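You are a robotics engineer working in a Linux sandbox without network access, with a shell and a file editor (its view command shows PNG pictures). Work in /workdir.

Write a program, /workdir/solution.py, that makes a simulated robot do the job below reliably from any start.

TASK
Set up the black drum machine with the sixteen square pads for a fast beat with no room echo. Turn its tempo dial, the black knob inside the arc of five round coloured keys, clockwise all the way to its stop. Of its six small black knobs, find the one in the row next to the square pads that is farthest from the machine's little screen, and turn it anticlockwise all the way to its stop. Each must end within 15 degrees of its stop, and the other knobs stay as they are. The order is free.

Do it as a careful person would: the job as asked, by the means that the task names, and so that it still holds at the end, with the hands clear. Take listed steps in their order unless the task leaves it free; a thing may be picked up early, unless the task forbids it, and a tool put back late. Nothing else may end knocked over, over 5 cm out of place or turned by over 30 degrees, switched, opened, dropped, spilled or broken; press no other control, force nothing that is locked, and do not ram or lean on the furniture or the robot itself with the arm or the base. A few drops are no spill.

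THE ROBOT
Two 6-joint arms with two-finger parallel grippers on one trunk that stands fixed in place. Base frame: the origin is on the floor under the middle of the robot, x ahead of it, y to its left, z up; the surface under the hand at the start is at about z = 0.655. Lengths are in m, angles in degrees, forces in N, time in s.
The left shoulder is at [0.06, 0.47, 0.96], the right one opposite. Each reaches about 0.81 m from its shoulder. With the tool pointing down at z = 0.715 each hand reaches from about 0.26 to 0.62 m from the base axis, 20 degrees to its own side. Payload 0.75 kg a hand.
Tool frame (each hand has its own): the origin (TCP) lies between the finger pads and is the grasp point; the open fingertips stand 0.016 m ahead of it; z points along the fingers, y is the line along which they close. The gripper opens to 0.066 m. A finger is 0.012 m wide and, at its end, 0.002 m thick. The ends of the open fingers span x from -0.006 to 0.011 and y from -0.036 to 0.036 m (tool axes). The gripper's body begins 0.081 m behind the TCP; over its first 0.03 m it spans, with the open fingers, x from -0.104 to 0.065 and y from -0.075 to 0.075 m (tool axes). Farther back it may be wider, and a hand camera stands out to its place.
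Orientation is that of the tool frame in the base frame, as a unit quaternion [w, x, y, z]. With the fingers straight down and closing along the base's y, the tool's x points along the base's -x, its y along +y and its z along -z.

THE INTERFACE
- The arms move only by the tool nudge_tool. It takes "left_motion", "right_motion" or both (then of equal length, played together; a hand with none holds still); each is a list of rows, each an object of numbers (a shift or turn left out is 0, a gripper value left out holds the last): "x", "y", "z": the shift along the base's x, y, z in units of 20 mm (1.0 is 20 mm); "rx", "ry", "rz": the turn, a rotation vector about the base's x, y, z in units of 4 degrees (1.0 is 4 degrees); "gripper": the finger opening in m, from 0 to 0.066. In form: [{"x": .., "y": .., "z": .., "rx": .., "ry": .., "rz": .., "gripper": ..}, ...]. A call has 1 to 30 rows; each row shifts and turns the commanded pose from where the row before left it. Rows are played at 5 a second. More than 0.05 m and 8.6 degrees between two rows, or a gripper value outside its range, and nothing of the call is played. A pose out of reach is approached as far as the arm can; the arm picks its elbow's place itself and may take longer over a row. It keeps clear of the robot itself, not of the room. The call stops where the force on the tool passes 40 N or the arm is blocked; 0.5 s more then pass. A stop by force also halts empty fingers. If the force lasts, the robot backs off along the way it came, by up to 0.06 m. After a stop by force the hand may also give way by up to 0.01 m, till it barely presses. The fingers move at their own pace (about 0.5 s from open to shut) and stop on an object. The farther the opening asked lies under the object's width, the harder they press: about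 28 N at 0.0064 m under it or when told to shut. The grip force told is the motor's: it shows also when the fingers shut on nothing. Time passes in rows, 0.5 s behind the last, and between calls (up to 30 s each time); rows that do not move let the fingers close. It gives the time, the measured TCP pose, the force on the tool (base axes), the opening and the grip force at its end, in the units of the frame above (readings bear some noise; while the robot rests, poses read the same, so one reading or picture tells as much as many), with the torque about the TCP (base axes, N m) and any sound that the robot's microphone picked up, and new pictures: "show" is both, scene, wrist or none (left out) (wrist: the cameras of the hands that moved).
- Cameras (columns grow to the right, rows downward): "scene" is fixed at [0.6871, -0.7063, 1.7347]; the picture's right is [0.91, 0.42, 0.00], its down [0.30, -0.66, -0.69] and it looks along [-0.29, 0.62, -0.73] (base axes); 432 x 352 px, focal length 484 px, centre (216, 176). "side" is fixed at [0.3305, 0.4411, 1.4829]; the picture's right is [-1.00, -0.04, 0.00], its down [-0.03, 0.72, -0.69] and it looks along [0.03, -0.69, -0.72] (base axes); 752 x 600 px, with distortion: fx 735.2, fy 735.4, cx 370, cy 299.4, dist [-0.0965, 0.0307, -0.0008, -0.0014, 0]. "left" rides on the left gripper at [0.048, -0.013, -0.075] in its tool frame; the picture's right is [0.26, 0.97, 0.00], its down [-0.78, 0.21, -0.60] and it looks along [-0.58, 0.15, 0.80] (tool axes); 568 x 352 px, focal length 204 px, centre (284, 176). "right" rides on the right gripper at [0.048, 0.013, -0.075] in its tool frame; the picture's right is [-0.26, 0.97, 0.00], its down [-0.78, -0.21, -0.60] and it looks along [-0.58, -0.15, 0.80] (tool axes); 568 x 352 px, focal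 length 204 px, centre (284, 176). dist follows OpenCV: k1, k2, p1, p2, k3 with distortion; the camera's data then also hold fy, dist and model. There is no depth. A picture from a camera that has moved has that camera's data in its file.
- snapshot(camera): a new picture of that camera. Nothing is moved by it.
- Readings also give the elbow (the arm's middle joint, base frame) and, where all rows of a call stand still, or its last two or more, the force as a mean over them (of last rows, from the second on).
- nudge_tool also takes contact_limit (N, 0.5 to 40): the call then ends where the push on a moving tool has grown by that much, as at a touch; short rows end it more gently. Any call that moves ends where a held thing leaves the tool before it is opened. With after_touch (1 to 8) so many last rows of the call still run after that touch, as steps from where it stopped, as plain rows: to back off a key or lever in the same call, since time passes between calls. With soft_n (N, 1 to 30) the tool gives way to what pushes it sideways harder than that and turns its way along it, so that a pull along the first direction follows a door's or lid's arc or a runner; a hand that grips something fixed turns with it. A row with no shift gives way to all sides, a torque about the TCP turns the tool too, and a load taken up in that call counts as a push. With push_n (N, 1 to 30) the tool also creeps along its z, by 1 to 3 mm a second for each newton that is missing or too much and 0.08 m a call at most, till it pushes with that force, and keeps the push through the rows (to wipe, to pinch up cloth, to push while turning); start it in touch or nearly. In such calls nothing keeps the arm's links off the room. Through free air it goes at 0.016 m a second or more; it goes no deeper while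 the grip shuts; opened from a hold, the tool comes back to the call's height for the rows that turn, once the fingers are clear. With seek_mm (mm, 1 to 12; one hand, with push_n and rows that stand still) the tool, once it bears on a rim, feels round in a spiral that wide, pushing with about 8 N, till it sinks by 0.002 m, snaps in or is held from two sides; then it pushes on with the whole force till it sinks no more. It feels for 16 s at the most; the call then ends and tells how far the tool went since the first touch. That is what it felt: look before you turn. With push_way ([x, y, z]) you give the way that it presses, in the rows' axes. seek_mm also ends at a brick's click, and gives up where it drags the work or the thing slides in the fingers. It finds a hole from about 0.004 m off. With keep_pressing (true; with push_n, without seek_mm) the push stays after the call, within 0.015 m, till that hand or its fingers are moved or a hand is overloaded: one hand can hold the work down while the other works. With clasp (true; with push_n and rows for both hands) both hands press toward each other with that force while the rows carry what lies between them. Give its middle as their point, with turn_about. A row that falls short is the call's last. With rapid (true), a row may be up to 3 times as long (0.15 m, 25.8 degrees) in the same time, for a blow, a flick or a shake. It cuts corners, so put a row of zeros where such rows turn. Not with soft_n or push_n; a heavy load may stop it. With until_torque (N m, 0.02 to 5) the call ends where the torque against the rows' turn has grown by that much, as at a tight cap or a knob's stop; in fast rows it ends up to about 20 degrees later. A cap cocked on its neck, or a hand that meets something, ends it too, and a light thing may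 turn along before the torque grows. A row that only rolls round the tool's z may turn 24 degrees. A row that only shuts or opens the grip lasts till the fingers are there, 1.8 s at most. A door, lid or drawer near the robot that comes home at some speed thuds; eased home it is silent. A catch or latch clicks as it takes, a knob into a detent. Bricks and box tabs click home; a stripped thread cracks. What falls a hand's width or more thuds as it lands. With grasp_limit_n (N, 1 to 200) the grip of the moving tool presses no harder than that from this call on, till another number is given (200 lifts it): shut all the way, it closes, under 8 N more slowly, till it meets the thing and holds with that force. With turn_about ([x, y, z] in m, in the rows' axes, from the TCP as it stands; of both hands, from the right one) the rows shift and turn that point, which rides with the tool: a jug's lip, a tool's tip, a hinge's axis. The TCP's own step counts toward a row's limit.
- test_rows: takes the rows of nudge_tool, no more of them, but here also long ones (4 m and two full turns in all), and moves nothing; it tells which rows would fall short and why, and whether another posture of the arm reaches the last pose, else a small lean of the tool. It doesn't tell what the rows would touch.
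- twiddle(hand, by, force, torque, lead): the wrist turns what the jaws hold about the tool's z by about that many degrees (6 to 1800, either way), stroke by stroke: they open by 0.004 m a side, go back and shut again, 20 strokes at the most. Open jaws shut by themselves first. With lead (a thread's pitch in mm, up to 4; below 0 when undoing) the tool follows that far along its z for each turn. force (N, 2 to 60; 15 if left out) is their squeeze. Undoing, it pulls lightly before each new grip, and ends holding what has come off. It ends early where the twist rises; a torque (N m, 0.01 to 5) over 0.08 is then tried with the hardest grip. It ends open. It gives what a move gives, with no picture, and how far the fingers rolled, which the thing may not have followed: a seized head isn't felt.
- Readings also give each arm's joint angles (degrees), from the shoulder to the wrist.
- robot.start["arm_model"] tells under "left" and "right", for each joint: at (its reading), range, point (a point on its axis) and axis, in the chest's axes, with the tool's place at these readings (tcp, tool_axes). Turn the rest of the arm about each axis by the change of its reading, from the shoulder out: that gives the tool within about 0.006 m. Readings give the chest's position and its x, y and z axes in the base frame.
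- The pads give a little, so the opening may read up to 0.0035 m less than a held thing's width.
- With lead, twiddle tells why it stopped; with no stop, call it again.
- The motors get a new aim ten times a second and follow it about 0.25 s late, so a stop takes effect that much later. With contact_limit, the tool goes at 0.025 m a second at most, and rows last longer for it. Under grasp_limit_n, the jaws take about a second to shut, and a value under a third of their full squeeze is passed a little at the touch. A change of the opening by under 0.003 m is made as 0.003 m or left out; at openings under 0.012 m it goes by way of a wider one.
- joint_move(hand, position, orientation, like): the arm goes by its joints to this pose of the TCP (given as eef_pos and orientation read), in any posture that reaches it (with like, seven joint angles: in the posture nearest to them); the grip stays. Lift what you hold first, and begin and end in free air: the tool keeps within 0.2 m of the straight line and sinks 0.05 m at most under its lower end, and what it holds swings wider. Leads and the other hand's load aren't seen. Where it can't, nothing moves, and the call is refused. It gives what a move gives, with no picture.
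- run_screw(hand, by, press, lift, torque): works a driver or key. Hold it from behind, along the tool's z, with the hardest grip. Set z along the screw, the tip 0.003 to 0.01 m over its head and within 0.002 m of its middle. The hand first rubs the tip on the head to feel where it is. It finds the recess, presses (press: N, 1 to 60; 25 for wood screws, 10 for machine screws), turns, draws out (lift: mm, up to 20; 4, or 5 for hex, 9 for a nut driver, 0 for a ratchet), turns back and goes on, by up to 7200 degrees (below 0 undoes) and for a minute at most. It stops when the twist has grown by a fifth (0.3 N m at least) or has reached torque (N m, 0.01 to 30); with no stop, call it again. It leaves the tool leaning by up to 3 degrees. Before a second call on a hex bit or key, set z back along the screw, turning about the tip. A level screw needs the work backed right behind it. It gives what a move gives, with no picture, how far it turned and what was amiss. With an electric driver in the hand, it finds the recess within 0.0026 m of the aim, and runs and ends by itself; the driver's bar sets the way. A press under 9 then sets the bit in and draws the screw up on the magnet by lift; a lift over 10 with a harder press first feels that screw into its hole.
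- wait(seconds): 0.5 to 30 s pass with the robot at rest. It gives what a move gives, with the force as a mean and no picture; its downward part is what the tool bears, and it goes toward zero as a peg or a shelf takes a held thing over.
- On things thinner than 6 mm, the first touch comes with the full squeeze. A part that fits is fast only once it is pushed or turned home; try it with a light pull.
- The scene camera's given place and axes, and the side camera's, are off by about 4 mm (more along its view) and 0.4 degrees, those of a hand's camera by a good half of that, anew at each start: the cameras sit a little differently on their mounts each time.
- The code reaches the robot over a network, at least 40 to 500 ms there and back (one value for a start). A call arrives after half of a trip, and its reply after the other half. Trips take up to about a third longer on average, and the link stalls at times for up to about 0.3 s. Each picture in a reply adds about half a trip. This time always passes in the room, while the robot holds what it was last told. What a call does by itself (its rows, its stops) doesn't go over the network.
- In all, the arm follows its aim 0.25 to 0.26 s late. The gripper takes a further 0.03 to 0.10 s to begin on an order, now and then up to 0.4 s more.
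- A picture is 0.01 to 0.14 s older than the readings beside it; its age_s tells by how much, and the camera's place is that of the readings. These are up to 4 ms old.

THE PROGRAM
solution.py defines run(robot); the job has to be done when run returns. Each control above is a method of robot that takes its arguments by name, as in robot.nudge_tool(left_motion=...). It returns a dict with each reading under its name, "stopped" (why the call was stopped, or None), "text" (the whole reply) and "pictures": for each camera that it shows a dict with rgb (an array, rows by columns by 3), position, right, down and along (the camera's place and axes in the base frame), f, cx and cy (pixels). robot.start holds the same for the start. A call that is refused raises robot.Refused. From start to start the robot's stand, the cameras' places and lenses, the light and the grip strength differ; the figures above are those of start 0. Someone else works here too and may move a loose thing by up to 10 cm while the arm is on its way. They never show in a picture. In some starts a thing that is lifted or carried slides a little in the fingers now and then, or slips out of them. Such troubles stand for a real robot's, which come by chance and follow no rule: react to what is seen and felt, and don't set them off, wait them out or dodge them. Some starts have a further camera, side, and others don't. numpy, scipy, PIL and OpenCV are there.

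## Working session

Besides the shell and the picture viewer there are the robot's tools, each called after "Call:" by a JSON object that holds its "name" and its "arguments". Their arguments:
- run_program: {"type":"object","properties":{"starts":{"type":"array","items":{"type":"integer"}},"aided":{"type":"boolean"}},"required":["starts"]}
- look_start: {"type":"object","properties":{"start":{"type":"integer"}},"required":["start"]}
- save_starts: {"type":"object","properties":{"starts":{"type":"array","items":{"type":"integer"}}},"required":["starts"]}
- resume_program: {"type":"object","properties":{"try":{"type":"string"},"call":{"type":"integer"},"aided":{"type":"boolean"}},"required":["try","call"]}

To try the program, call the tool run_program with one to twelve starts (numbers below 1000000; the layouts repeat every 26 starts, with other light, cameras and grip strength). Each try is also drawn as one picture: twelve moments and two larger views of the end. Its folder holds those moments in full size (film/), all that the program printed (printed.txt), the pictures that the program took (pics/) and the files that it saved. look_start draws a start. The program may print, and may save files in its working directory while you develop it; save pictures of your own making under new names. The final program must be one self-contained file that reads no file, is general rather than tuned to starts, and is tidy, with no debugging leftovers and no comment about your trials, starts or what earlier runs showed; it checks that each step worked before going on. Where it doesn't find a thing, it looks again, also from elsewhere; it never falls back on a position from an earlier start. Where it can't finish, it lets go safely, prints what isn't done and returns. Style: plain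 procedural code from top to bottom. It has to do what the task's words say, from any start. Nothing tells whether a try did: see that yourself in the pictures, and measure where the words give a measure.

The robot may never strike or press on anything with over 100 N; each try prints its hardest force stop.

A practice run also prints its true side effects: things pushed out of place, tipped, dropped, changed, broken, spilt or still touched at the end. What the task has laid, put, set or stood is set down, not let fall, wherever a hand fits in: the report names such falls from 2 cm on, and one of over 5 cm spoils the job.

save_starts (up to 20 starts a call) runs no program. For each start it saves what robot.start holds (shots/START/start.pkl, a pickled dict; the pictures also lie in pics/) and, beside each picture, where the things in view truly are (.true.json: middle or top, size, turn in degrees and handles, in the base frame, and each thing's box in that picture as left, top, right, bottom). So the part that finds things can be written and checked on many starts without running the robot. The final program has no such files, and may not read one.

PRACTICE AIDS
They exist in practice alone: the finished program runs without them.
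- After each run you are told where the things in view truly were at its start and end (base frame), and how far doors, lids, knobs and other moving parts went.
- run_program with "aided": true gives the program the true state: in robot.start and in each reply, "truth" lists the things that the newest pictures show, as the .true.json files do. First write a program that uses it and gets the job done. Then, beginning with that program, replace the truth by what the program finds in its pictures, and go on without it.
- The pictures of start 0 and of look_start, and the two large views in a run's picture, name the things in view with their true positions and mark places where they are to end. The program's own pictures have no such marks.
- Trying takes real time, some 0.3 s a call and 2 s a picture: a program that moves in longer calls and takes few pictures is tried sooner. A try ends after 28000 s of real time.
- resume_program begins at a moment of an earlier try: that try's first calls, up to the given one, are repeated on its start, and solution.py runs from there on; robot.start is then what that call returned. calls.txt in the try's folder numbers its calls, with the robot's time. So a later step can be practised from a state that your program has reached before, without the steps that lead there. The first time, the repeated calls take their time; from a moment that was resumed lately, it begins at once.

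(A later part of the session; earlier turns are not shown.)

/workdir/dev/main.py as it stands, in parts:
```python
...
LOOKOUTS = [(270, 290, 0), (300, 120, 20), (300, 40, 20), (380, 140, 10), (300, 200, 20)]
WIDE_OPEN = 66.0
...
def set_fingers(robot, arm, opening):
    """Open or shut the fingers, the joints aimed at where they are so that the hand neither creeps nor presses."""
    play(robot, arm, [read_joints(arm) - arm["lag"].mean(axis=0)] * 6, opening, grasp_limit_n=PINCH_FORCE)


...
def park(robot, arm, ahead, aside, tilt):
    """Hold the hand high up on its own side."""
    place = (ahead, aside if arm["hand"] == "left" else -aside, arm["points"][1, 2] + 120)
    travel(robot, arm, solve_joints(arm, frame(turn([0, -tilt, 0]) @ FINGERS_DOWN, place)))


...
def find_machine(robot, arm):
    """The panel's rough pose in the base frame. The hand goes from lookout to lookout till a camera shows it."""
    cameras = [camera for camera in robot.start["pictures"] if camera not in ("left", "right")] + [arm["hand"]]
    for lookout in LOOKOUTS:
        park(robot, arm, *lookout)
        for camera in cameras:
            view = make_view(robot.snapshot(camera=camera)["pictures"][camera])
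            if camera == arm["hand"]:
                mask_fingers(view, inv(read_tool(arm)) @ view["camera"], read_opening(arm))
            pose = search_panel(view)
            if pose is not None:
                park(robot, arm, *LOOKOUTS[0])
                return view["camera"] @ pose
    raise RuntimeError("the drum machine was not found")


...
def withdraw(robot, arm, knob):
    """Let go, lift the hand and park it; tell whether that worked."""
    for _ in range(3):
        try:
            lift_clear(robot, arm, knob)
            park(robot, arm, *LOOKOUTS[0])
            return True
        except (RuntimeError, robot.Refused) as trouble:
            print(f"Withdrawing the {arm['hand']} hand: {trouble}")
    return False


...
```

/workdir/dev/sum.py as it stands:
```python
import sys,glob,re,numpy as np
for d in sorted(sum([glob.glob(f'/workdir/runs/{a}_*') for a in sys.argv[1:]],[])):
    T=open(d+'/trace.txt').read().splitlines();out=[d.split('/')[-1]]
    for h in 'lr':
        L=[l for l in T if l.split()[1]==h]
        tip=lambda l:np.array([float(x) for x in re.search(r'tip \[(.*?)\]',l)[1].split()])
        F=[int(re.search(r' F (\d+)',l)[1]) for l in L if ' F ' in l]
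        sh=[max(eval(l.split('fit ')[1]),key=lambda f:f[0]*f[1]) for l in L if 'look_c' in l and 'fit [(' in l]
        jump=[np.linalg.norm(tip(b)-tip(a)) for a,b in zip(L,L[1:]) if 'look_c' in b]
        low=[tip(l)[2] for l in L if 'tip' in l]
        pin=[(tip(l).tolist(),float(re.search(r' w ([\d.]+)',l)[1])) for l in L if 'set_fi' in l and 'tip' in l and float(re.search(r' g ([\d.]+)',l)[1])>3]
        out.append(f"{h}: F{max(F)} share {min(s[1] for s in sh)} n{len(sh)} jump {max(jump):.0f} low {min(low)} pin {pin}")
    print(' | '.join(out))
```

Call:
{"name": "run_program", "arguments": {"starts": [53,56,59,52,13,15]}}

```text
start 53: the program ran to its end; ended at 82 s after 64 calls; force stops 0; side effects: none; picture: runs/013_start53/film.png
truly, at the start (base frame, m): tempo dial middle [0.47, 0.12, 0.826], turned to 81.0 degrees (shut 0.0, open 270.0); groovebox room knob middle [0.605, -0.083, 0.873], turned to 210.0 degrees (shut 0.0, open 270.0); voice key one middle [0.463, 0.165, 0.819], slid to -0.0 (shut 0.0, open 0.002); voice key two middle [0.498, 0.156, 0.831], slid to -0.0 (shut 0.0, open 0.002); drum pad four middle [0.434, -0.097, 0.807], slid to -0.0 (shut 0.0, open 0.002); drum pad eight middle [0.471, -0.096, 0.82], slid to -0.0 (shut 0.0, open 0.002); drum pad twelve middle [0.507, -0.095, 0.833], slid to -0.0 (shut 0.0, open 0.002); voice key three middle [0.514, 0.122, 0.837], slid to -0.0 (shut 0.0, open 0.002); drum pad three middle [0.433, -0.062, 0.807], slid to -0.0 (shut 0.0, open 0.002); drum pad seven middle [0.47, -0.061, 0.82], slid to -0.0 (shut 0.0, open 0.002); groovebox run key middle [0.574, 0.169, 0.858], slid to -0.0 (shut 0.0, open 0.002); voice key four middle [0.5, 0.087, 0.831], slid to -0.0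 (shut 0.0, open 0.002); drum pad sixteen middle [0.543, -0.094, 0.845], slid to -0.0 (shut 0.0, open 0.002); drum pad eleven middle [0.506, -0.06, 0.833], slid to -0.0 (shut 0.0, open 0.002); voice key five middle [0.465, 0.076, 0.819], slid to -0.0 (shut 0.0, open 0.002); groovebox halt key middle [0.575, 0.133, 0.858], slid to -0.0 (shut 0.0, open 0.002)
truly, at the end (base frame, m): tempo dial middle [0.47, 0.12, 0.826], turned to 270.0 degrees (shut 0.0, open 270.0); groovebox room knob middle [0.605, -0.083, 0.873], turned to 0.0 degrees (shut 0.0, open 270.0); voice key one middle [0.463, 0.165, 0.819], slid to -0.0 (shut 0.0, open 0.002); voice key two middle [0.498, 0.156, 0.831], slid to -0.0 (shut 0.0, open 0.002); drum pad four middle [0.434, -0.097, 0.807], slid to -0.0 (shut 0.0, open 0.002); drum pad eight middle [0.47, -0.096, 0.82], slid to -0.0 (shut 0.0, open 0.002); voice key three middle [0.514, 0.121, 0.836], slid to -0.0 (shut 0.0, open 0.002); drum pad three middle [0.433, -0.062, 0.807], slid to -0.0 (shut 0.0, open 0.002); headphone plug middle [0.563, -0.246, 0.822], turned -90.0 degrees; voice key five middle [0.465, 0.076, 0.819], slid to -0.0 (shut 0.0, open 0.002); drum pad twelve middle [0.507, -0.095, 0.833], slid to -0.0 (shut 0.0, open 0.002); headphone volume knob middle [0.571, -0.272, 0.824], turned to 0.0 degrees (shut 0.0, open 270.0); voice key four middle [0.5, 0.087, 0.831], slid to -0.0 (shut 0.0, open 0.002); drum pad seven middle [0.469, -0.061, 0.82], slid to -0.0 (shut 0.0, open 0.002); groovebox run key middle [0.574, 0.169, 0.858], slid to -0.0 (shut 0.0, open 0.002); instrument cable plug middle [0.532, -0.229, 0.779], turned -90.0 degrees
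truly, parts that move: tempo dial turns from 0 (shut) to 270 (open) degrees: 81 at the start, 81 to 270 on the way, 270 at the end; groovebox room knob turns from 0 (shut) to 270 (open) degrees: 210 at the start, -0 to 210.2 on the way, 0 at the end; voice key one slides from 0 (shut) to 2 (open) mm: -0 at the start, -0 to -0 on the way, -0 at the end; voice key two slides from 0 (shut) to 2 (open) mm: -0 at the start, -0 to -0 on the way, -0 at the end; drum pad four slides from 0 (shut) to 2 (open) mm: -0 at the start, -0 to -0 on the way, -0 at the end; drum pad eight slides from 0 (shut) to 2 (open) mm: -0 at the start, -0 to -0 on the way, -0 at the end; drum pad twelve slides from 0 (shut) to 2 (open) mm: -0 at the start, -0 to -0 on the way, -0 at the end; voice key three slides from 0 (shut) to 2 (open) mm: -0 at the start, -0 to -0 on the way, -0 at the end
The tempo dial is at its stop: its pointer reads 0.6 degrees from it.
The room knob is at its stop: its pointer reads 0.4 degrees from it.

start 56: the program ran to its end; ended at 82 s after 54 calls; force stops 0; side effects: none; picture: runs/013_start56/film.png
truly, at the start (base frame, m): tempo dial middle [0.47, 0.12, 0.826], turned to 81.0 degrees (shut 0.0, open 270.0); groovebox room knob middle [0.605, -0.083, 0.873], turned to 210.0 degrees (shut 0.0, open 270.0); drum pad four middle [0.434, -0.097, 0.807], slid to -0.0 (shut 0.0, open 0.002); drum pad three middle [0.433, -0.062, 0.807], slid to -0.0 (shut 0.0, open 0.002); drum pad eight middle [0.471, -0.096, 0.82], slid to -0.0 (shut 0.0, open 0.002); drum pad seven middle [0.47, -0.061, 0.82], slid to -0.0 (shut 0.0, open 0.002); drum pad two middle [0.433, -0.027, 0.807], slid to -0.0 (shut 0.0, open 0.002); drum pad six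 middle [0.469, -0.026, 0.82], slid to -0.0 (shut 0.0, open 0.002); drum pad twelve middle [0.507, -0.095, 0.833], slid to -0.0 (shut 0.0, open 0.002); drum pad eleven middle [0.506, -0.06, 0.833], slid to -0.0 (shut 0.0, open 0.002); drum pad one middle [0.432, 0.008, 0.807], slid to -0.0 (shut 0.0, open 0.002); drum pad five middle [0.468, 0.009, 0.82], slid to -0.0 (shut 0.0, open 0.002); drum pad ten middle [0.505, -0.025, 0.833], slid to -0.0 (shut 0.0, open 0.002); drum pad sixteen middle [0.543, -0.095, 0.845], slid to -0.0 (shut 0.0, open 0.002); drum pad fifteen middle [0.542, -0.059, 0.845], slid to -0.0 (shut 0.0, open 0.002); drum pad nine middle [0.504, 0.01, 0.833], slid to -0.0 (shut 0.0, open 0.002)
truly, at the end (base frame, m): tempo dial middle [0.47, 0.12, 0.826], turned to 270.0 degrees (shut 0.0, open 270.0); groovebox room knob middle [0.605, -0.084, 0.873], turned to 0.0 degrees (shut 0.0, open 270.0); voice key one middle [0.463, 0.165, 0.819], slid to -0.0 (shut 0.0, open 0.002); voice key two middle [0.498, 0.156, 0.831], slid to -0.0 (shut 0.0, open 0.002); drum pad four middle [0.434, -0.097, 0.807], slid to -0.0 (shut 0.0, open 0.002); drum pad eight middle [0.47, -0.096, 0.82], slid to -0.0 (shut 0.0, open 0.002); voice key three middle [0.514, 0.121, 0.836], slid to -0.0 (shut 0.0, open 0.002); drum pad three middle [0.433, -0.062, 0.807], slid to -0.0 (shut 0.0, open 0.002); headphone plug middle [0.563, -0.246, 0.822], turned -90.0 degrees; drum pad twelve middle [0.507, -0.095, 0.833], slid to -0.0 (shut 0.0, open 0.002); voice key five middle [0.465, 0.076, 0.819], slid to -0.0 (shut 0.0, open 0.002); headphone volume knob middle [0.571, -0.272, 0.824], turned to 0.0 degrees (shut 0.0, open 270.0); drum pad seven middle [0.469, -0.061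, 0.82], slid to -0.0 (shut 0.0, open 0.002); voice key four middle [0.5, 0.087, 0.831], slid to -0.0 (shut 0.0, open 0.002); groovebox run key middle [0.574, 0.169, 0.858], slid to -0.0 (shut 0.0, open 0.002); instrument cable plug middle [0.532, -0.229, 0.779], turned -90.0 degrees
truly, parts that move: tempo dial turns from 0 (shut) to 270 (open) degrees: 81 at the start, 81 to 270 on the way, 270 at the end; groovebox room knob turns from 0 (shut) to 270 (open) degrees: 210 at the start, -0 to 210.3 on the way, 0 at the end; drum pad four slides from 0 (shut) to 2 (open) mm: -0 at the start, -0 to -0 on the way, -0 at the end; drum pad three slides from 0 (shut) to 2 (open) mm: -0 at the start, -0 to -0 on the way, -0 at the end; drum pad eight slides from 0 (shut) to 2 (open) mm: -0 at the start, -0 to -0 on the way, -0 at the end; drum pad seven slides from 0 (shut) to 2 (open) mm: -0 at the start, -0 to -0 on the way, -0 at the end; drum pad two slides from 0 (shut) to 2 (open) mm: -0 at the start, -0 to -0 on the way, -0 at the end; drum pad six slides from 0 (shut) to 2 (open) mm: -0 at the start, -0 to -0 on the way, -0 at the end
The tempo dial is at its stop: its pointer reads 0.0 degrees from it.
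The room knob is at its stop: its pointer reads 0.8 degrees from it.

start 59: the program ran to its end; ended at 81 s after 59 calls; force stops 0; side effects: none; picture: runs/013_start59/film.png
truly, at the start (base frame, m): tempo dial middle [0.47, 0.12, 0.826], turned to 81.0 degrees (shut 0.0, open 270.0); groovebox room knob middle [0.605, -0.083, 0.873], turned to 210.0 degrees (shut 0.0, open 270.0); voice key one middle [0.463, 0.165, 0.819], slid to -0.0 (shut 0.0, open 0.002); voice key two middle [0.498, 0.156, 0.831], slid to -0.0 (shut 0.0, open 0.002); voice key five middle [0.465, 0.076, 0.819], slid to -0.0 (shut 0.0, open 0.002); voice key three middle [0.514, 0.121, 0.837], slid to -0.0 (shut 0.0, open 0.002); voice key four middle [0.5, 0.087, 0.831], slid to -0.0 (shut 0.0, open 0.002); drum pad five middle [0.468, 0.009, 0.82], slid to -0.0 (shut 0.0, open 0.002); drum pad one middle [0.432, 0.008, 0.807], slid to -0.0 (shut 0.0, open 0.002); groovebox halt key middle [0.575, 0.133, 0.858], slid to -0.0 (shut 0.0, open 0.002); groovebox run key middle [0.574, 0.169, 0.858], slid to -0.0 (shut 0.0, open 0.002); groovebox take key middle [0.576, 0.097, 0.858], slid to -0.0 (shut 0.0, open 0.002); drum pad nine middle [0.504, 0.01, 0.833], slid to -0.0 (shut 0.0, open 0.002); drum pad four middle [0.434, -0.097, 0.807], slid to -0.0 (shut 0.0, open 0.002); drum pad three middle [0.433, -0.062, 0.807], slid to -0.0 (shut 0.0, open 0.002); drum pad eight middle [0.471, -0.096, 0.82], slid to -0.0 (shut 0.0, open 0.002)
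truly, at the end (base frame, m): tempo dial middle [0.47, 0.12, 0.826], turned to 270.0 degrees (shut 0.0, open 270.0); groovebox room knob middle [0.604, -0.084, 0.873], turned to 0.0 degrees (shut 0.0, open 270.0); voice key one middle [0.463, 0.164, 0.819], slid to -0.0 (shut 0.0, open 0.002); voice key two middle [0.498, 0.155, 0.831], slid to -0.0 (shut 0.0, open 0.002); drum pad four middle [0.433, -0.097, 0.807], slid to -0.0 (shut 0.0, open 0.002); drum pad eight middle [0.469, -0.096, 0.82], slid to -0.0 (shut 0.0, open 0.002); voice key three middle [0.514, 0.121, 0.836], slid to -0.0 (shut 0.0, open 0.002); drum pad three middle [0.432, -0.062, 0.807], slid to -0.0 (shut 0.0, open 0.002); headphone plug middle [0.563, -0.246, 0.822], turned -90.0 degrees; drum pad twelve middle [0.506, -0.096, 0.833], slid to -0.0 (shut 0.0, open 0.002); voice key five middle [0.465, 0.076, 0.819], slid to -0.0 (shut 0.0, open 0.002); headphone volume knob middle [0.571, -0.272, 0.824], turned to 0.0 degrees (shut 0.0, open 270.0); voice key four middle [0.499, 0.086, 0.831], slid to -0.0 (shut 0.0, open 0.002); drum pad seven middle [0.469, -0.061, 0.82], slid to -0.0 (shut 0.0, open 0.002); groovebox run key middle [0.574, 0.168, 0.858], slid to -0.0 (shut 0.0, open 0.002); instrument cable plug middle [0.532, -0.229, 0.779], turned -90.0 degrees
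truly, parts that move: tempo dial turns from 0 (shut) to 270 (open) degrees: 81 at the start, 81 to 270 on the way, 270 at the end; groovebox room knob turns from 0 (shut) to 270 (open) degrees: 210 at the start, -0 to 213.6 on the way, 0 at the end; voice key one slides from 0 (shut) to 2 (open) mm: -0 at the start, -0 to -0 on the way, -0 at the end; voice key two slides from 0 (shut) to 2 (open) mm: -0 at the start, -0 to -0 on the way, -0 at the end; voice key five slides from 0 (shut) to 2 (open) mm: -0 at the start, -0 to -0 on the way, -0 at the end; voice key three slides from 0 (shut) to 2 (open) mm: -0 at the start, -0 to -0 on the way, -0 at the end; voice key four slides from 0 (shut) to 2 (open) mm: -0 at the start, -0 to -0 on the way, -0 at the end; drum pad five slides from 0 (shut) to 2 (open) mm: -0 at the start, -0 to -0 on the way, -0 at the end
The tempo dial is at its stop: its pointer reads 0.8 degrees from it.
The room knob is at its stop: its pointer reads 0.6 degrees from it.

start 52: the program ran to its end; ended at 89 s after 56 calls; force stops 0; side effects: none; picture: runs/013_start52/film.png
truly, at the start (base frame, m): tempo dial middle [0.42, 0.07, 0.826], turned to 81.0 degrees (shut 0.0, open 270.0); groovebox room knob middle [0.555, -0.133, 0.873], turned to 210.0 degrees (shut 0.0, open 270.0); voice key one middle [0.413, 0.115, 0.819], slid to -0.0 (shut 0.0, open 0.002); voice key two middle [0.448, 0.106, 0.831], slid to -0.0 (shut 0.0, open 0.002); voice key three middle [0.464, 0.071, 0.837], slid to -0.0 (shut 0.0, open 0.002); voice key four middle [0.45, 0.037, 0.831], slid to -0.0 (shut 0.0, open 0.002); voice key five middle [0.415, 0.026, 0.819], slid to -0.0 (shut 0.0, open 0.002); groovebox run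 key middle [0.524, 0.119, 0.858], slid to -0.0 (shut 0.0, open 0.002); groovebox halt key middle [0.525, 0.083, 0.858], slid to -0.0 (shut 0.0, open 0.002); groovebox take key middle [0.526, 0.047, 0.858], slid to -0.0 (shut 0.0, open 0.002); drum pad five middle [0.418, -0.041, 0.82], slid to -0.0 (shut 0.0, open 0.002); drum pad nine middle [0.454, -0.04, 0.833], slid to -0.0 (shut 0.0, open 0.002); drum pad one middle [0.382, -0.042, 0.807], slid to -0.0 (shut 0.0, open 0.002); groovebox wipe key middle [0.527, 0.011, 0.858], slid to -0.0 (shut 0.0, open 0.002); drum pad thirteen middle [0.491, -0.039, 0.845], slid to -0.0 (shut 0.0, open 0.002); groovebox middle [0.506, -0.004, 0.836], turned -89.0 degrees
truly, at the end (base frame, m): tempo dial middle [0.42, 0.07, 0.826], turned to 270.0 degrees (shut 0.0, open 270.0); groovebox room knob middle [0.554, -0.134, 0.873], turned to 0.0 degrees (shut 0.0, open 270.0); drum pad four middle [0.384, -0.147, 0.807], slid to -0.0 (shut 0.0, open 0.002); drum pad eight middle [0.42, -0.146, 0.82], slid to -0.0 (shut 0.0, open 0.002); drum pad twelve middle [0.456, -0.145, 0.833], slid to -0.0 (shut 0.0, open 0.002); drum pad three middle [0.383, -0.112, 0.807], slid to -0.0 (shut 0.0, open 0.002); voice key one middle [0.413, 0.115, 0.819], slid to -0.0 (shut 0.0, open 0.002); drum pad seven middle [0.419, -0.111, 0.82], slid to -0.0 (shut 0.0, open 0.002); headphone plug middle [0.513, -0.296, 0.822], turned -90.0 degrees; drum pad sixteen middle [0.493, -0.145, 0.845], slid to -0.0 (shut 0.0, open 0.002); drum pad eleven middle [0.456, -0.11, 0.833], slid to -0.0 (shut 0.0, open 0.002); headphone volume knob middle [0.521, -0.322, 0.824], turned to 0.0 degrees (shut 0.0, open 270.0); voice key two middle [0.448, 0.105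, 0.831], slid to -0.0 (shut 0.0, open 0.002); drum pad two middle [0.382, -0.077, 0.807], slid to -0.0 (shut 0.0, open 0.002); instrument cable plug middle [0.482, -0.279, 0.779], turned -90.0 degrees; drum pad six middle [0.418, -0.076, 0.82], slid to -0.0 (shut 0.0, open 0.002)
truly, parts that move: tempo dial turns from 0 (shut) to 270 (open) degrees: 81 at the start, 81 to 270 on the way, 270 at the end; groovebox room knob turns from 0 (shut) to 270 (open) degrees: 210 at the start, -0 to 211.3 on the way, 0 at the end; voice key one slides from 0 (shut) to 2 (open) mm: -0 at the start, -0 to -0 on the way, -0 at the end; voice key two slides from 0 (shut) to 2 (open) mm: -0 at the start, -0 to -0 on the way, -0 at the end; voice key three slides from 0 (shut) to 2 (open) mm: -0 at the start, -0 to -0 on the way, -0 at the end; voice key four slides from 0 (shut) to 2 (open) mm: -0 at the start, -0 to -0 on the way, -0 at the end; voice key five slides from 0 (shut) to 2 (open) mm: -0 at the start, -0 to -0 on the way, -0 at the end; groovebox run key slides from 0 (shut) to 2 (open) mm: -0 at the start, -0 to -0 on the way, -0 at the end
The tempo dial is at its stop: its pointer reads 0.5 degrees from it.
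The room knob is at its stop: its pointer reads 0.5 degrees from it.

start 13: the program ran to its end; ended at 82 s after 56 calls; force stops 0; side effects: none; picture: runs/013_start13/film.png
truly, at the start (base frame, m): tempo dial middle [0.42, 0.12, 0.826], turned to 81.0 degrees (shut 0.0, open 270.0); groovebox room knob middle [0.555, -0.083, 0.873], turned to 210.0 degrees (shut 0.0, open 270.0); voice key one middle [0.413, 0.165, 0.819], slid to -0.0 (shut 0.0, open 0.002); voice key two middle [0.448, 0.156, 0.831], slid to -0.0 (shut 0.0, open 0.002); voice key five middle [0.415, 0.076, 0.819], slid to -0.0 (shut 0.0, open 0.002); voice key three middle [0.464, 0.121, 0.837], slid to -0.0 (shut 0.0, open 0.002); voice key four middle [0.45, 0.087, 0.831], slid to -0.0 (shut 0.0, open 0.002); drum pad five middle [0.418, 0.009, 0.82], slid to -0.0 (shut 0.0, open 0.002); drum pad one middle [0.382, 0.008, 0.807], slid to -0.0 (shut 0.0, open 0.002); groovebox halt key middle [0.525, 0.133, 0.858], slid to -0.0 (shut 0.0, open 0.002); groovebox run key middle [0.524, 0.169, 0.858], slid to -0.0 (shut 0.0, open 0.002); drum pad four middle [0.384, -0.097, 0.807], slid to -0.0 (shut 0.0, open 0.002); drum pad nine middle [0.454, 0.01, 0.833], slid to -0.0 (shut 0.0, open 0.002); groovebox take key middle [0.526, 0.097, 0.858], slid to -0.0 (shut 0.0, open 0.002); drum pad three middle [0.383, -0.062, 0.807], slid to -0.0 (shut 0.0, open 0.002); drum pad eight middle [0.421, -0.096, 0.82], slid to -0.0 (shut 0.0, open 0.002)
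truly, at the end (base frame, m): tempo dial middle [0.42, 0.12, 0.826], turned to 270.0 degrees (shut 0.0, open 270.0); groovebox room knob middle [0.553, -0.084, 0.873], turned to 0.0 degrees (shut 0.0, open 270.0); voice key one middle [0.413, 0.165, 0.819], slid to -0.0 (shut 0.0, open 0.002); voice key two middle [0.448, 0.155, 0.831], slid to -0.0 (shut 0.0, open 0.002); drum pad four middle [0.382, -0.097, 0.807], slid to -0.0 (shut 0.0, open 0.002); headphone plug middle [0.513, -0.246, 0.822], turned -90.0 degrees; headphone volume knob middle [0.521, -0.272, 0.824], turned to 0.0 degrees (shut 0.0, open 270.0); voice key three middle [0.464, 0.121, 0.836], slid to -0.0 (shut 0.0, open 0.002); drum pad eight middle [0.419, -0.096, 0.82], slid to -0.0 (shut 0.0, open 0.002); groovebox run key middle [0.524, 0.168, 0.858], slid to -0.0 (shut 0.0, open 0.002); drum pad twelve middle [0.455, -0.096, 0.833], slid to -0.0 (shut 0.0, open 0.002); voice key five middle [0.415, 0.076, 0.819], slid to -0.0 (shut 0.0, open 0.002); voice key four middle [0.449, 0.086, 0.831], slid to -0.0 (shut 0.0, open 0.002); instrument cable plug middle [0.482, -0.229, 0.779], turned -90.0 degrees; drum pad three middle [0.382, -0.062, 0.807], slid to -0.0 (shut 0.0, open 0.002); drum pad sixteen middle [0.491, -0.095, 0.845], slid to -0.0 (shut 0.0, open 0.002)
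truly, parts that move: tempo dial turns from 0 (shut) to 270 (open) degrees: 81 at the start, 81 to 270 on the way, 270 at the end; groovebox room knob turns from 0 (shut) to 270 (open) degrees: 210 at the start, -0 to 212.9 on the way, 0 at the end; voice key one slides from 0 (shut) to 2 (open) mm: -0 at the start, -0 to -0 on the way, -0 at the end; voice key two slides from 0 (shut) to 2 (open) mm: -0 at the start, -0 to -0 on the way, -0 at the end; voice key five slides from 0 (shut) to 2 (open) mm: -0 at the start, -0 to -0 on the way, -0 at the end; voice key three slides from 0 (shut) to 2 (open) mm: -0 at the start, -0 to -0 on the way, -0 at the end; voice key four slides from 0 (shut) to 2 (open) mm: -0 at the start, -0 to -0 on the way, -0 at the end; drum pad five slides from 0 (shut) to 2 (open) mm: -0 at the start, -0 to -0 on the way, -0 at the end
The tempo dial is at its stop: its pointer reads 0.0 degrees from it.
The room knob is at its stop: its pointer reads 0.4 degrees from it.

start 15: the program ran to its end; ended at 78 s after 56 calls; force stops 0; side effects: none; picture: runs/013_start15/film.png
truly, at the start (base frame, m): tempo dial middle [0.42, 0.12, 0.826], turned to 81.0 degrees (shut 0.0, open 270.0); groovebox room knob middle [0.555, -0.083, 0.873], turned to 210.0 degrees (shut 0.0, open 270.0); drum pad twelve middle [0.457, -0.095, 0.833], slid to -0.0 (shut 0.0, open 0.002); drum pad eight middle [0.421, -0.096, 0.82], slid to -0.0 (shut 0.0, open 0.002); drum pad sixteen middle [0.493, -0.095, 0.845], slid to -0.0 (shut 0.0, open 0.002); drum pad four middle [0.384, -0.097, 0.807], slid to -0.0 (shut 0.0, open 0.002); drum pad eleven middle [0.456, -0.06, 0.833], slid to -0.0 (shut 0.0, open 0.002); drum pad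 seven middle [0.42, -0.061, 0.82], slid to -0.0 (shut 0.0, open 0.002); drum pad fifteen middle [0.492, -0.059, 0.845], slid to -0.0 (shut 0.0, open 0.002); drum pad three middle [0.383, -0.062, 0.807], slid to -0.0 (shut 0.0, open 0.002); drum pad ten middle [0.455, -0.025, 0.833], slid to -0.0 (shut 0.0, open 0.002); drum pad six middle [0.419, -0.026, 0.82], slid to -0.0 (shut 0.0, open 0.002); groovebox run key middle [0.524, 0.169, 0.858], slid to -0.0 (shut 0.0, open 0.002); voice key two middle [0.448, 0.156, 0.831], slid to -0.0 (shut 0.0, open 0.002); drum pad fourteen middle [0.491, -0.024, 0.845], slid to -0.0 (shut 0.0, open 0.002); drum pad two middle [0.383, -0.027, 0.807], slid to -0.0 (shut 0.0, open 0.002)
truly, at the end (base frame, m): tempo dial middle [0.42, 0.12, 0.826], turned to 270.0 degrees (shut 0.0, open 270.0); groovebox room knob middle [0.555, -0.084, 0.873], turned to 0.0 degrees (shut 0.0, open 270.0); voice key one middle [0.413, 0.165, 0.819], slid to -0.0 (shut 0.0, open 0.002); voice key two middle [0.448, 0.156, 0.831], slid to -0.0 (shut 0.0, open 0.002); drum pad four middle [0.384, -0.097, 0.807], slid to -0.0 (shut 0.0, open 0.002); drum pad eight middle [0.42, -0.096, 0.82], slid to -0.0 (shut 0.0, open 0.002); headphone plug middle [0.513, -0.246, 0.822], turned -90.0 degrees; headphone volume knob middle [0.521, -0.272, 0.824], turned to 0.0 degrees (shut 0.0, open 270.0); voice key three middle [0.464, 0.121, 0.836], slid to -0.0 (shut 0.0, open 0.002); groovebox run key middle [0.524, 0.169, 0.858], slid to -0.0 (shut 0.0, open 0.002); drum pad twelve middle [0.457, -0.095, 0.833], slid to -0.0 (shut 0.0, open 0.002); voice key five middle [0.415, 0.076, 0.819], slid to -0.0 (shut 0.0, open 0.002); drum pad three middle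 [0.383, -0.062, 0.807], slid to -0.0 (shut 0.0, open 0.002); voice key four middle [0.45, 0.087, 0.831], slid to -0.0 (shut 0.0, open 0.002); instrument cable plug middle [0.482, -0.229, 0.779], turned -90.0 degrees; drum pad seven middle [0.419, -0.061, 0.82], slid to -0.0 (shut 0.0, open 0.002)
truly, parts that move: tempo dial turns from 0 (shut) to 270 (open) degrees: 81 at the start, 81 to 270 on the way, 270 at the end; groovebox room knob turns from 0 (shut) to 270 (open) degrees: 210 at the start, -0 to 210.7 on the way, 0 at the end; drum pad twelve slides from 0 (shut) to 2 (open) mm: -0 at the start, -0 to -0 on the way, -0 at the end; drum pad eight slides from 0 (shut) to 2 (open) mm: -0 at the start, -0 to -0 on the way, -0 at the end; drum pad sixteen slides from 0 (shut) to 2 (open) mm: -0 at the start, -0 to -0 on the way, -0 at the end; drum pad four slides from 0 (shut) to 2 (open) mm: -0 at the start, -0 to -0 on the way, -0 at the end; drum pad eleven slides from 0 (shut) to 2 (open) mm: -0 at the start, -0 to -0 on the way, -0 at the end; drum pad seven slides from 0 (shut) to 2 (open) mm: -0 at the start, -0 to -0 on the way, -0 at the end
The tempo dial is at its stop: its pointer reads 0.4 degrees from it.
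The room knob is at its stop: its pointer reads 0.3 degrees from it.
```

```bash
cd /workdir && python dev/sum.py 013; grep -E 'search.*None' runs/013_*/trace.txt | cut -c1-70
```

```text
013_start13 | l: F16 share 0.96 n8 jump 5 low 5.9 pin [([0.6, -0.4, 5.9], 29.0)] | r: F27 share 0.99 n9 jump 4 low 3.7 pin [([1.4, 0.4, 5.5], 19.3)]
013_start15 | l: F17 share 0.98 n8 jump 5 low 5.5 pin [([-0.1, 1.2, 6.7], 28.9)] | r: F30 share 0.99 n9 jump 2 low 5.0 pin [([-0.5, 0.4, 5.7], 19.4)]
013_start52 | l: F18 share 0.95 n8 jump 4 low 4.8 pin [([0.3, -0.2, 5.6], 29.0)] | r: F27 share 0.99 n9 jump 5 low 5.6 pin [([-0.1, 0.3, 6.2], 19.3)]
013_start53 | l: F20 share 0.96 n7 jump 4 low 5.4 pin [([0.1, -0.3, 5.7], 28.9)] | r: F34 share 0.96 n13 jump 2 low 2.3 pin [([0.4, 0.4, 3.4], 20.5)]
013_start56 | l: F20 share 0.98 n7 jump 2 low 6.3 pin [([-0.0, -0.5, 6.3], 29.0)] | r: F35 share 0.98 n9 jump 6 low 5.1 pin [([-0.4, 0.7, 6.5], 20.0)]
013_start59 | l: F20 share 0.96 n7 jump 2 low 6.1 pin [([0.1, 0.6, 6.2], 28.9)] | r: F31 share 0.99 n11 jump 5 low 2.7 pin [([1.5, 0.9, 4.7], 20.5)]
runs/013_start53/trace.txt:0 x search 432 None
runs/013_start53/trace.txt:0 x search 432 None
```

```bash
cd /workdir && grep search runs/013_start53/trace.txt; cp $(ls runs/013_start53/pics/*scene.png | sed -n 2p) dev/m.png
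```

```text
0 x search 432 None
0 x search 752 [467. 120. 818.]
0 x search 568 [478. 124. 825.]
0 x search 432 None
0 x search 752 [467. 120. 818.]
0 x search 568 [474. 126. 823.]
```

View /workdir/dev/m.png

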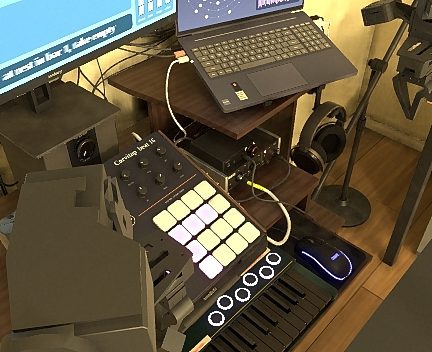

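View /workdir/runs/013_start53/film.png

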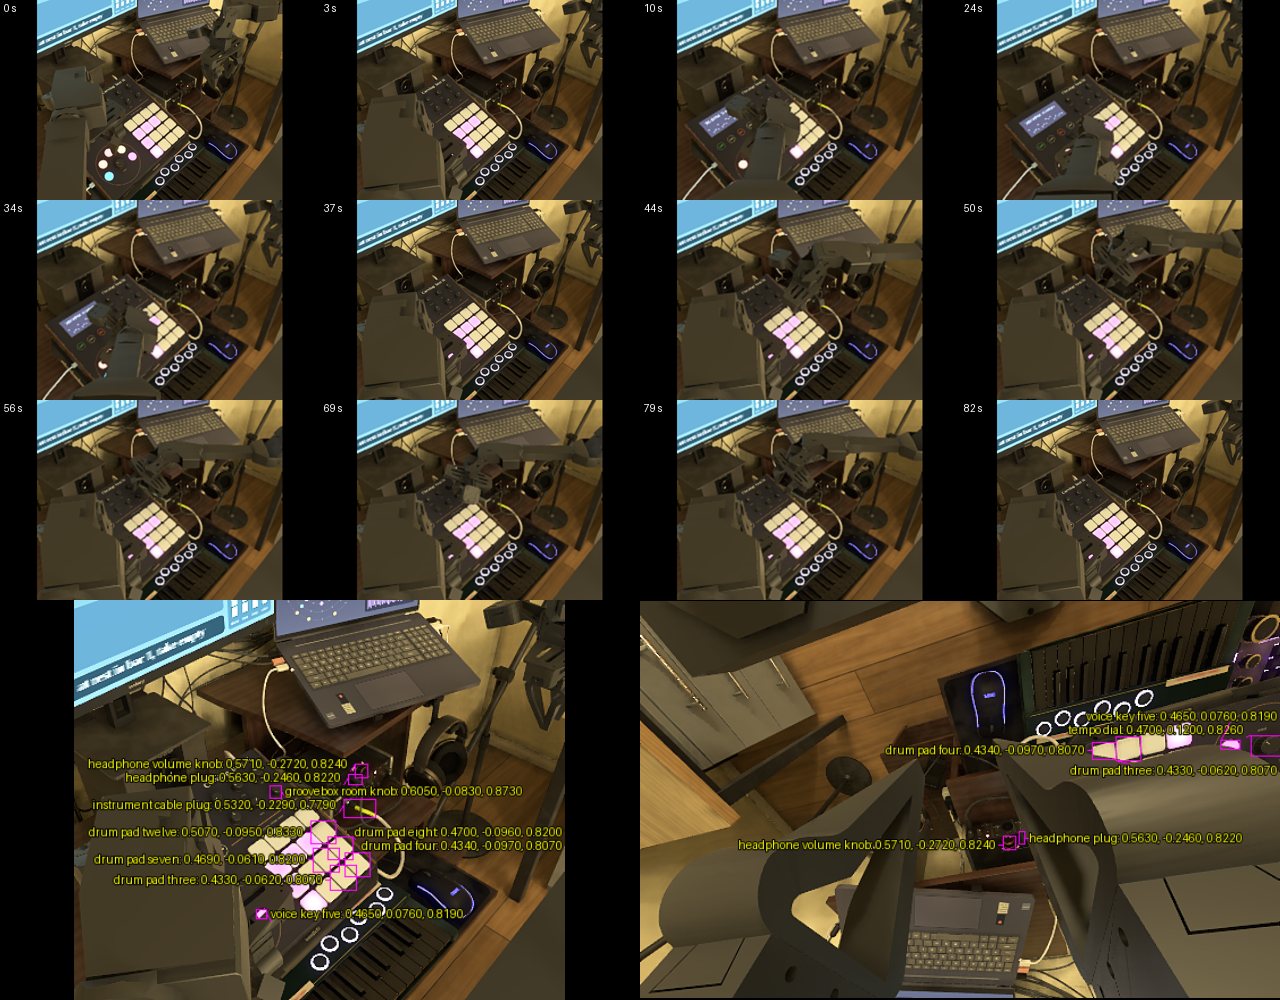

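```bash
cd /workdir && python - <<'E'
s=open('dev/main.py').read()
s=s.replace("""            park(robot, arm, *LOOKOUTS[0])
            return True""","""            park(robot, arm, *LOOKOUTS[0])
            set_fingers(robot, arm, WIDE_OPEN)
            return True""")
s=s.replace("Let go, lift the hand and park it; tell whether that worked.","Let go, lift the hand and park it with open fingers; tell whether that worked.")
open('dev/main.py','w').write(s)
E
cp dev/main.py solution.py; ls shots/*/pics/*side.png | wc -l; sed -n '1,62p;405,700p' solution.py
```

```text
40
"""Set the drum machine to a fast, dry beat: tempo dial to its clockwise stop, room knob to its anticlockwise stop.

The arms' readings are off by centimetres, so each hand steers by its own camera: the outline of the fingers tells
how the camera sits on the hand, and the outline of the machine's pads, keys and markings tells where the panel is.
A knob is pinched lightly, rolled to its stop, and checked by its white pointer.

Lengths are in millimetres, angles in degrees, and poses are 4 x 4 matrices.
"""
import itertools

import cv2
import numpy as np
from numpy.linalg import inv, norm
from scipy.spatial.transform import Rotation

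# The machine's panel as its player sees it: x to the right, y to the rear, z out of it, from the tempo dial's foot.
PADS = np.array([[111.0 + 35.33 * i, -45.07 + 38.46 * j, 3.8] for j in range(4) for i in range(4)])
KEYS = np.array([[45 * np.sin(a), 45 * np.cos(a), 3.0] for a in np.radians([-100, -50, 0, 50, 100])])
SCREEN = np.array([16.96, 179.1, 0.3])
KNOBS_BY_PADS = np.array([[x, 138.0, 0.0] for x in (117.0, 162.0, 207.0)])
SWEEP = 135.0  # a pointer's stops lie this far to either side of the panel's y

# way: 1 is clockwise. pointer: the radii between which the white line runs. overview: the place and roll from which the
# hand's camera sees both pads and keys. roll: a roll of the hand that keeps much of the panel in view from close by.
JOBS = [
    dict(name="tempo dial", foot=np.zeros(3), height=12.1, width=29.0, pointer=(4.0, 10.0), way=1,
         overview=(20.0, 0.0, 150.0, 0.0), roll=-10.0),
    dict(name="room knob", foot=max(KNOBS_BY_PADS, key=lambda k: norm(k - SCREEN)), height=14.2, width=19.0,
         pointer=(3.0, 7.0), way=-1, overview=(110.0, -30.0, 150.0, -60.0), roll=90.0),
]

# Edges of one finger in the tool frame, y counted outward from its tip, and two convex hulls that enclose it.
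FINGER_EDGES = [
    [(1.98, 1.79, -1.67), (10.08, 6.16, -43.41), (18.88, 7.27, -52.69), (19.1, 7.46, -53.73), (18.82, 7.61, -54.8),
     (17.68, 7.53, -55.76), (-17.33, 7.07, -55.83), (1.98, 1.79, -1.67)],
    [(-24.74, 6.24, -49.98), (-1.64, -0.07, 15.86), (8.15, 0.08, 16.27), (19.0, 6.32, -40.75)],
    [(22.76, 5.95, -42.79), (25.96, 6.26, -46.11), (26.56, 7.06, -47.43), (27.55, 7.37, -51.16), (26.3, 7.56, -53.82),
     (24.77, 7.85, -56.17), (22.88, 7.81, -57.44), (18.82, 8.12, -59.56), (18.8, 8.12, -67.03)],
    [(9.12, 3.56, 12.12), (19.1, 25.16, -37.79)],
]
FINGER_HULLS = [
    [(-3.5, -1, 18), (10, -1, 18), (10, 3, 18), (21, 28, -42), (-27, 5, -52), (-27, 5, -80), (19, 7, -70)],
    [(x, y, z) for x, z in [(20, -39), (27, -45), (28.5, -52), (20, -80), (-27, -80), (-24, -50)] for y in (6, 35)],
]
TIP = np.array([1.0, 0.0, 16.0])  # the point between the fingertips that goes onto a knob's axis
FACING_PANEL = np.array([[0.0, -1, 0], [-1, 0, 0], [0, 0, -1]])  # the tool's axes in the panel's, without roll
FINGERS_DOWN = np.diag([-1.0, 1, -1])
# Poses high over the desk: how far ahead, how far to the hand's own side, and its tilt. Idle hands wait at the first.
LOOKOUTS = [(270, 290, 0), (300, 120, 20), (300, 40, 20), (380, 140, 10), (300, 200, 20)]

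WIDE_OPEN = 66.0
CLEARANCE = 14.0  # by how much the open fingers are wider than a knob
HOVER = 45.0  # heights of the fingertips over the panel
PINCH = 5.5
PINCH_FORCE = 10  # N: light, so that the fingers slip at the stop and cannot force it
OVERTURN = 12.0  # how far the hand rolls on beyond the stop
AT_STOP = 5.0  # a pointer this near to its stop is home
LEAST_ELBOW = 36.0  # nearer to full stretch the arm cannot be placed finely
# A first guess of how far each joint rests from its aim after a rising (row 0) or falling (row 1) move.
JOINT_LAG = np.array([[-0.15, 0.4, 0.0, -0.1, -0.25, -0.15], [0.15, 2.5, 0.8, 0.3, 0.35, 0.15]])




# ---------------------------------------------------------------- moving

def travel(robot, arm, joints):
    """Go through free air to these joint angles. Afterwards the arm's aim is known exactly."""
    if joints is None:
        raise RuntimeError("a pose is out of the arm's reach")
    tool = forward(arm, joints)[0]
    like = np.zeros(len(arm["real"]))
    like[arm["real"]] = joints
    for _ in range(2):
        arm["reply"] = robot.joint_move(hand=arm["hand"], position=(tool[:3, 3] / 1000).tolist(), like=like.tolist(),
                                        orientation=np.roll(Rotation.from_matrix(tool[:3, :3]).as_quat(), 1).tolist())
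        if not arm["reply"]["stopped"]:
            arm["aim"] = joints
            return
    arm["aim"] = read_joints(arm)
    raise RuntimeError(f"the arm was stopped on its way: {arm['reply']['stopped']}")


def play(robot, arm, aims, opening=None, **options):
    """Lead the arm's aim through these joint angles, a row for each."""
    poses = [forward(arm, aim)[0] for aim in [arm["aim"], *aims]]
    rows = []
    for before, after in itertools.pairwise(poses):
        step = np.r_[(after[:3, 3] - before[:3, 3]) / 20, turn_between(before, after) / 4]
        rows.append(dict(zip(("x", "y", "z", "rx", "ry", "rz"), step.tolist())))
    if opening is not None:
        rows[0]["gripper"] = opening / 1000
    for first in range(0, len(rows), 30):
        arm["reply"] = robot.nudge_tool(**{arm["hand"] + "_motion": rows[first:first + 30]}, **options)
        if arm["reply"]["stopped"]:
            arm["aim"] = read_joints(arm)
            raise RuntimeError(f"the arm was stopped: {arm['reply']['stopped']}")
        arm["aim"] = aims[first:first + 30][-1]


def glide(robot, arm, joints, opening=None, pace=8.0):
    """Move to these joint angles, pace mm a row, aiming past them by as much as friction holds each joint back."""
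    if joints is None:
        raise RuntimeError("a pose is out of the arm's reach")
    begin = read_joints(arm)
    falling = np.clip(0.5 - (joints - begin) / 0.3, 0, 1)
    lag = arm["lag"][0] * (1 - falling) + arm["lag"][1] * falling
    distance = norm(forward(arm, joints)[0][:3, 3] - forward(arm, begin)[0][:3, 3])
    count = int(max(distance / pace, np.abs(joints - begin).sum() / 8)) + 2
    play(robot, arm, np.linspace(begin, joints, count) - lag, opening)
    end = read_joints(arm)
    for i in np.flatnonzero(np.abs(joints - begin) > 0.15):
        side = int(joints[i] < begin[i])
        arm["lag"][side, i] += 0.4 * (end[i] - arm["aim"][i] - arm["lag"][side, i])
    arm["lag"] = arm["lag"].clip(JOINT_LAG - 1.5, JOINT_LAG + 1.5)


def set_fingers(robot, arm, opening):
    """Open or shut the fingers, the joints aimed at where they are so that the hand neither creeps nor presses."""
    play(robot, arm, [read_joints(arm) - arm["lag"].mean(axis=0)] * 6, opening, grasp_limit_n=PINCH_FORCE)


def roll_hand(robot, arm, angle):
    """Turn the last joint alone, clockwise by the angle or as far as its range allows."""
    end = arm["aim"].copy()
    end[5] = np.clip(end[5] + arm["roll_sign"] * angle, arm["limits"][5, 0] + 4, arm["limits"][5, 1] - 4)
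    play(robot, arm, np.linspace(arm["aim"], end, int(abs(angle) / 8) + 4)[1:])


def lift_clear(robot, arm, knob):
    """Let go of the knob and draw the hand back along its fingers."""
    if not arm["low"]:
        return
    if read_opening(arm) < knob["width"] + CLEARANCE / 2:
        set_fingers(robot, arm, knob["width"] + CLEARANCE)
    now = read_joints(arm)
    unrolled = forward(arm, np.r_[now[:5], arm["at"][5]])[0]
    roll = arm["roll_sign"] * (now[5] - arm["at"][5])
    glide(robot, arm, solve_joints(arm, unrolled @ frame(origin=(0, 0, -HOVER)), roll))
    arm["low"] = False


def park(robot, arm, ahead, aside, tilt):
    """Hold the hand high up on its own side."""
    place = (ahead, aside if arm["hand"] == "left" else -aside, arm["points"][1, 2] + 120)
    travel(robot, arm, solve_joints(arm, frame(turn([0, -tilt, 0]) @ FINGERS_DOWN, place)))


# ---------------------------------------------------------------- looking

def find_machine(robot, arm):
    """The panel's rough pose in the base frame. The hand goes from lookout to lookout till a camera shows it."""
    cameras = [camera for camera in robot.start["pictures"] if camera not in ("left", "right")] + [arm["hand"]]
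    for lookout in LOOKOUTS:
        park(robot, arm, *lookout)
        for camera in cameras:
            view = make_view(robot.snapshot(camera=camera)["pictures"][camera])
            if camera == arm["hand"]:
                mask_fingers(view, inv(read_tool(arm)) @ view["camera"], read_opening(arm))
            pose = search_panel(view)
            if pose is not None:
                park(robot, arm, *LOOKOUTS[0])
                return view["camera"] @ pose
    raise RuntimeError("the drum machine was not found")


def hand_view(robot, arm):
    reply = robot.snapshot(camera=arm["hand"])
    arm["reply"] = {**arm["reply"], **reply}
    return make_view(reply["pictures"][arm["hand"]])


def survey(robot, arm, knob):
    """From well above the panel, find how the camera sits on the hand and where this arm's readings put the panel.

    Gives the place and roll from which that worked.
    """
    for outlook in knob["overview"] + np.array([(0, 0, 0, 0), (15, 25, 10, 60), (-20, -25, 25, -10)]):
        travel(robot, arm, joints_over(arm, outlook[:3], outlook[3], least_lean(arm, outlook[:3])))
        set_fingers(robot, arm, WIDE_OPEN)
        view = hand_view(robot, arm)
        seat = find_seat(view, read_tool(arm), read_opening(arm))
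        if seat is None:
            continue
        mask_fingers(view, seat, read_opening(arm))
        pose = search_panel(view)
        if pose is not None:
            arm["seat"], arm["panel"] = seat, read_tool(arm) @ seat @ pose
            return outlook
    raise RuntimeError("the hand's camera does not show the panel")


def look_closely(robot, arm, knob):
    """Correct the panel's pose by a new picture, and give the turn that the knob still needs (None if unreadable)."""
    for _ in range(2):
        view = hand_view(robot, arm)
        mask_fingers(view, arm["seat"], read_opening(arm))
        camera = read_tool(arm) @ arm["seat"]
        pose = follow_panel(view, inv(camera) @ arm["panel"])
        if pose is not None:
            arm["panel"] = camera @ pose
            return read_pointer(view, pose, knob)
    raise RuntimeError("the panel is not where it was last seen")


def approach(robot, arm, knob, outlook):
    """Go from the outlook to above the knob in short legs with a picture after each, so that errors cannot add up."""
    above = np.r_[knob["foot"] + [0, 0, HOVER + 30], knob["roll"]]
    for leg in np.linspace(outlook, above, int(norm((above - outlook)[:3]) / 80) + 2)[1:]:
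        joints = joints_over(arm, leg[:3], leg[3], least_lean(arm, leg[:3]))
        glide(robot, arm, joints, knob["width"] + CLEARANCE, pace=20.0)
        look_closely(robot, arm, knob)


def inspect(robot, arm, knob, lean):
    """Hover over the knob and give the turn that it still needs."""
    for roll in knob["roll"] + np.array([0.0, 25.0, -25.0]):
        glide(robot, arm, joints_over(arm, knob["foot"] + [0, 0, HOVER], roll, lean), pace=20.0)
        to_go = look_closely(robot, arm, knob)
        if to_go is not None:
            return to_go
    raise RuntimeError("its pointer cannot be read")


# ---------------------------------------------------------------- the job

def straddle(robot, arm, knob, lean):
    """Lower the open fingers round the knob in steps, each one corrected by a picture until it is good enough."""
    arm["low"] = True
    for height, sideways, upward in ((knob["height"] + 10, 3.0, 5.0), (PINCH + 4, 3.0, 6.0), (PINCH, 1.2, 2.0)):
        for slack in (1.0, 1.0, 1.25, 1.25, 1.5, 1.5, 2.0, 2.0):
            spot = knob["foot"] + [0, 0, height]
            glide(robot, arm, joints_over(arm, spot, knob["roll"], lean), pace=5.0)
            look_closely(robot, arm, knob)
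            miss = apply(inv(arm["panel"]) @ read_tool(arm), TIP) - spot
            if norm(miss[:2]) < slack * sideways and abs(miss[2]) < slack * upward:
                break
        else:
            raise RuntimeError("the fingers could not be centred on it")


def twist(robot, arm, knob, to_go):
    """Pinch the knob and roll it slowly till the fingers slip at its stop."""
    set_fingers(robot, arm, 0.0)
    if abs(read_opening(arm) - knob["width"]) > 4.5:
        raise RuntimeError("the fingers did not get hold of it")
    now = look_closely(robot, arm, knob)  # the closing fingers can turn the knob a little
    roll_hand(robot, arm, knob["way"] * (max(to_go if now is None else now, 0.0) + OVERTURN))


def set_knob(robot, arm, knob):
    """Turn one knob to its stop; give how far from it the pointer is once the fingers are clear."""
    outlook = survey(robot, arm, knob)
    approach(robot, arm, knob, outlook)
    pinch_spot = knob["foot"] + [0, 0, PINCH]
    to_go = inspect(robot, arm, knob, least_lean(arm, pinch_spot))
    for _ in range(4):
        lean = least_lean(arm, pinch_spot)
        straddle(robot, arm, knob, lean)
        twist(robot, arm, knob, to_go)
        lift_clear(robot, arm, knob)
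        to_go = inspect(robot, arm, knob, lean)
        if abs(to_go) < AT_STOP:
            return to_go
    raise RuntimeError(f"it stays {to_go:.0f} degrees from its stop")


def withdraw(robot, arm, knob):
    """Let go, lift the hand and park it with open fingers; tell whether that worked."""
    for _ in range(3):
        try:
            lift_clear(robot, arm, knob)
            park(robot, arm, *LOOKOUTS[0])
            set_fingers(robot, arm, WIDE_OPEN)
            return True
        except (RuntimeError, robot.Refused) as trouble:
            print(f"Withdrawing the {arm['hand']} hand: {trouble}")
    return False


def run(robot):
    arms = [make_arm(robot.start, hand) for hand in ("left", "right")]
    hands_clear = all([withdraw(robot, arm, None) for arm in arms])
    for knob in JOBS:
        done = False
        for arm in arms * 2:  # the hands take turns at searching; the one nearer to the knob turns it
            if done or not hands_clear:
                break
            try:
                panel = find_machine(robot, arm)
                arm = min(arms, key=lambda one: norm(apply(panel, knob["foot"]) - one["points"][1]))
                arm["panel"] = panel
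                to_go = set_knob(robot, arm, knob)
                print(f"The {knob['name']} is at its stop: its pointer reads {abs(to_go):.1f} degrees from it.")
                done = True
            except (RuntimeError, robot.Refused) as trouble:
                print(f"Trouble with the {knob['name']}: {trouble}")
            hands_clear = withdraw(robot, arm, knob)
        if not done:
            print(f"NOT DONE: the {knob['name']} has not been seen at its stop.")
    if not hands_clear:
        print("NOT DONE: a hand could not be drawn clear.")
```

```bash
cd /workdir && python - <<'E'
s=open('dev/main.py').read()
s=s.replace('''    """Lead the arm's aim through these joint angles, a row for each."""''','''    """Lead the arm's aim through these joint angles, a row for each, or more where one row would be too long."""''')
s=s.replace('''        rows.append(dict(zip(("x", "y", "z", "rx", "ry", "rz"), step.tolist())))
''','''        parts = int(max(norm(step[:3]), norm(step[3:])) / 2.1) + 1
        rows += [dict(zip(("x", "y", "z", "rx", "ry", "rz"), (step / parts).tolist())) for _ in range(parts)]
''')
s=s.replace('''        arm["aim"] = aims[first:first + 30][-1]
''','''    arm["aim"] = aims[-1]
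''')
open('dev/main.py','w').write(s)
print([(n,n%26) for n in (1041,2603,5207,7802,10410,26006,52012,78017,130014,260009,520021,780004)])
E
cp dev/main.py solution.py; awk 'length>120' solution.py; grep -nE 'open\(|pickle|truth|imwrite' solution.py; python -c "import solution"
```

```text
[(1041, 1), (2603, 3), (5207, 7), (7802, 2), (10410, 10), (26006, 6), (52012, 12), (78017, 17), (130014, 14), (260009, 9), (520021, 21), (780004, 4)]
```

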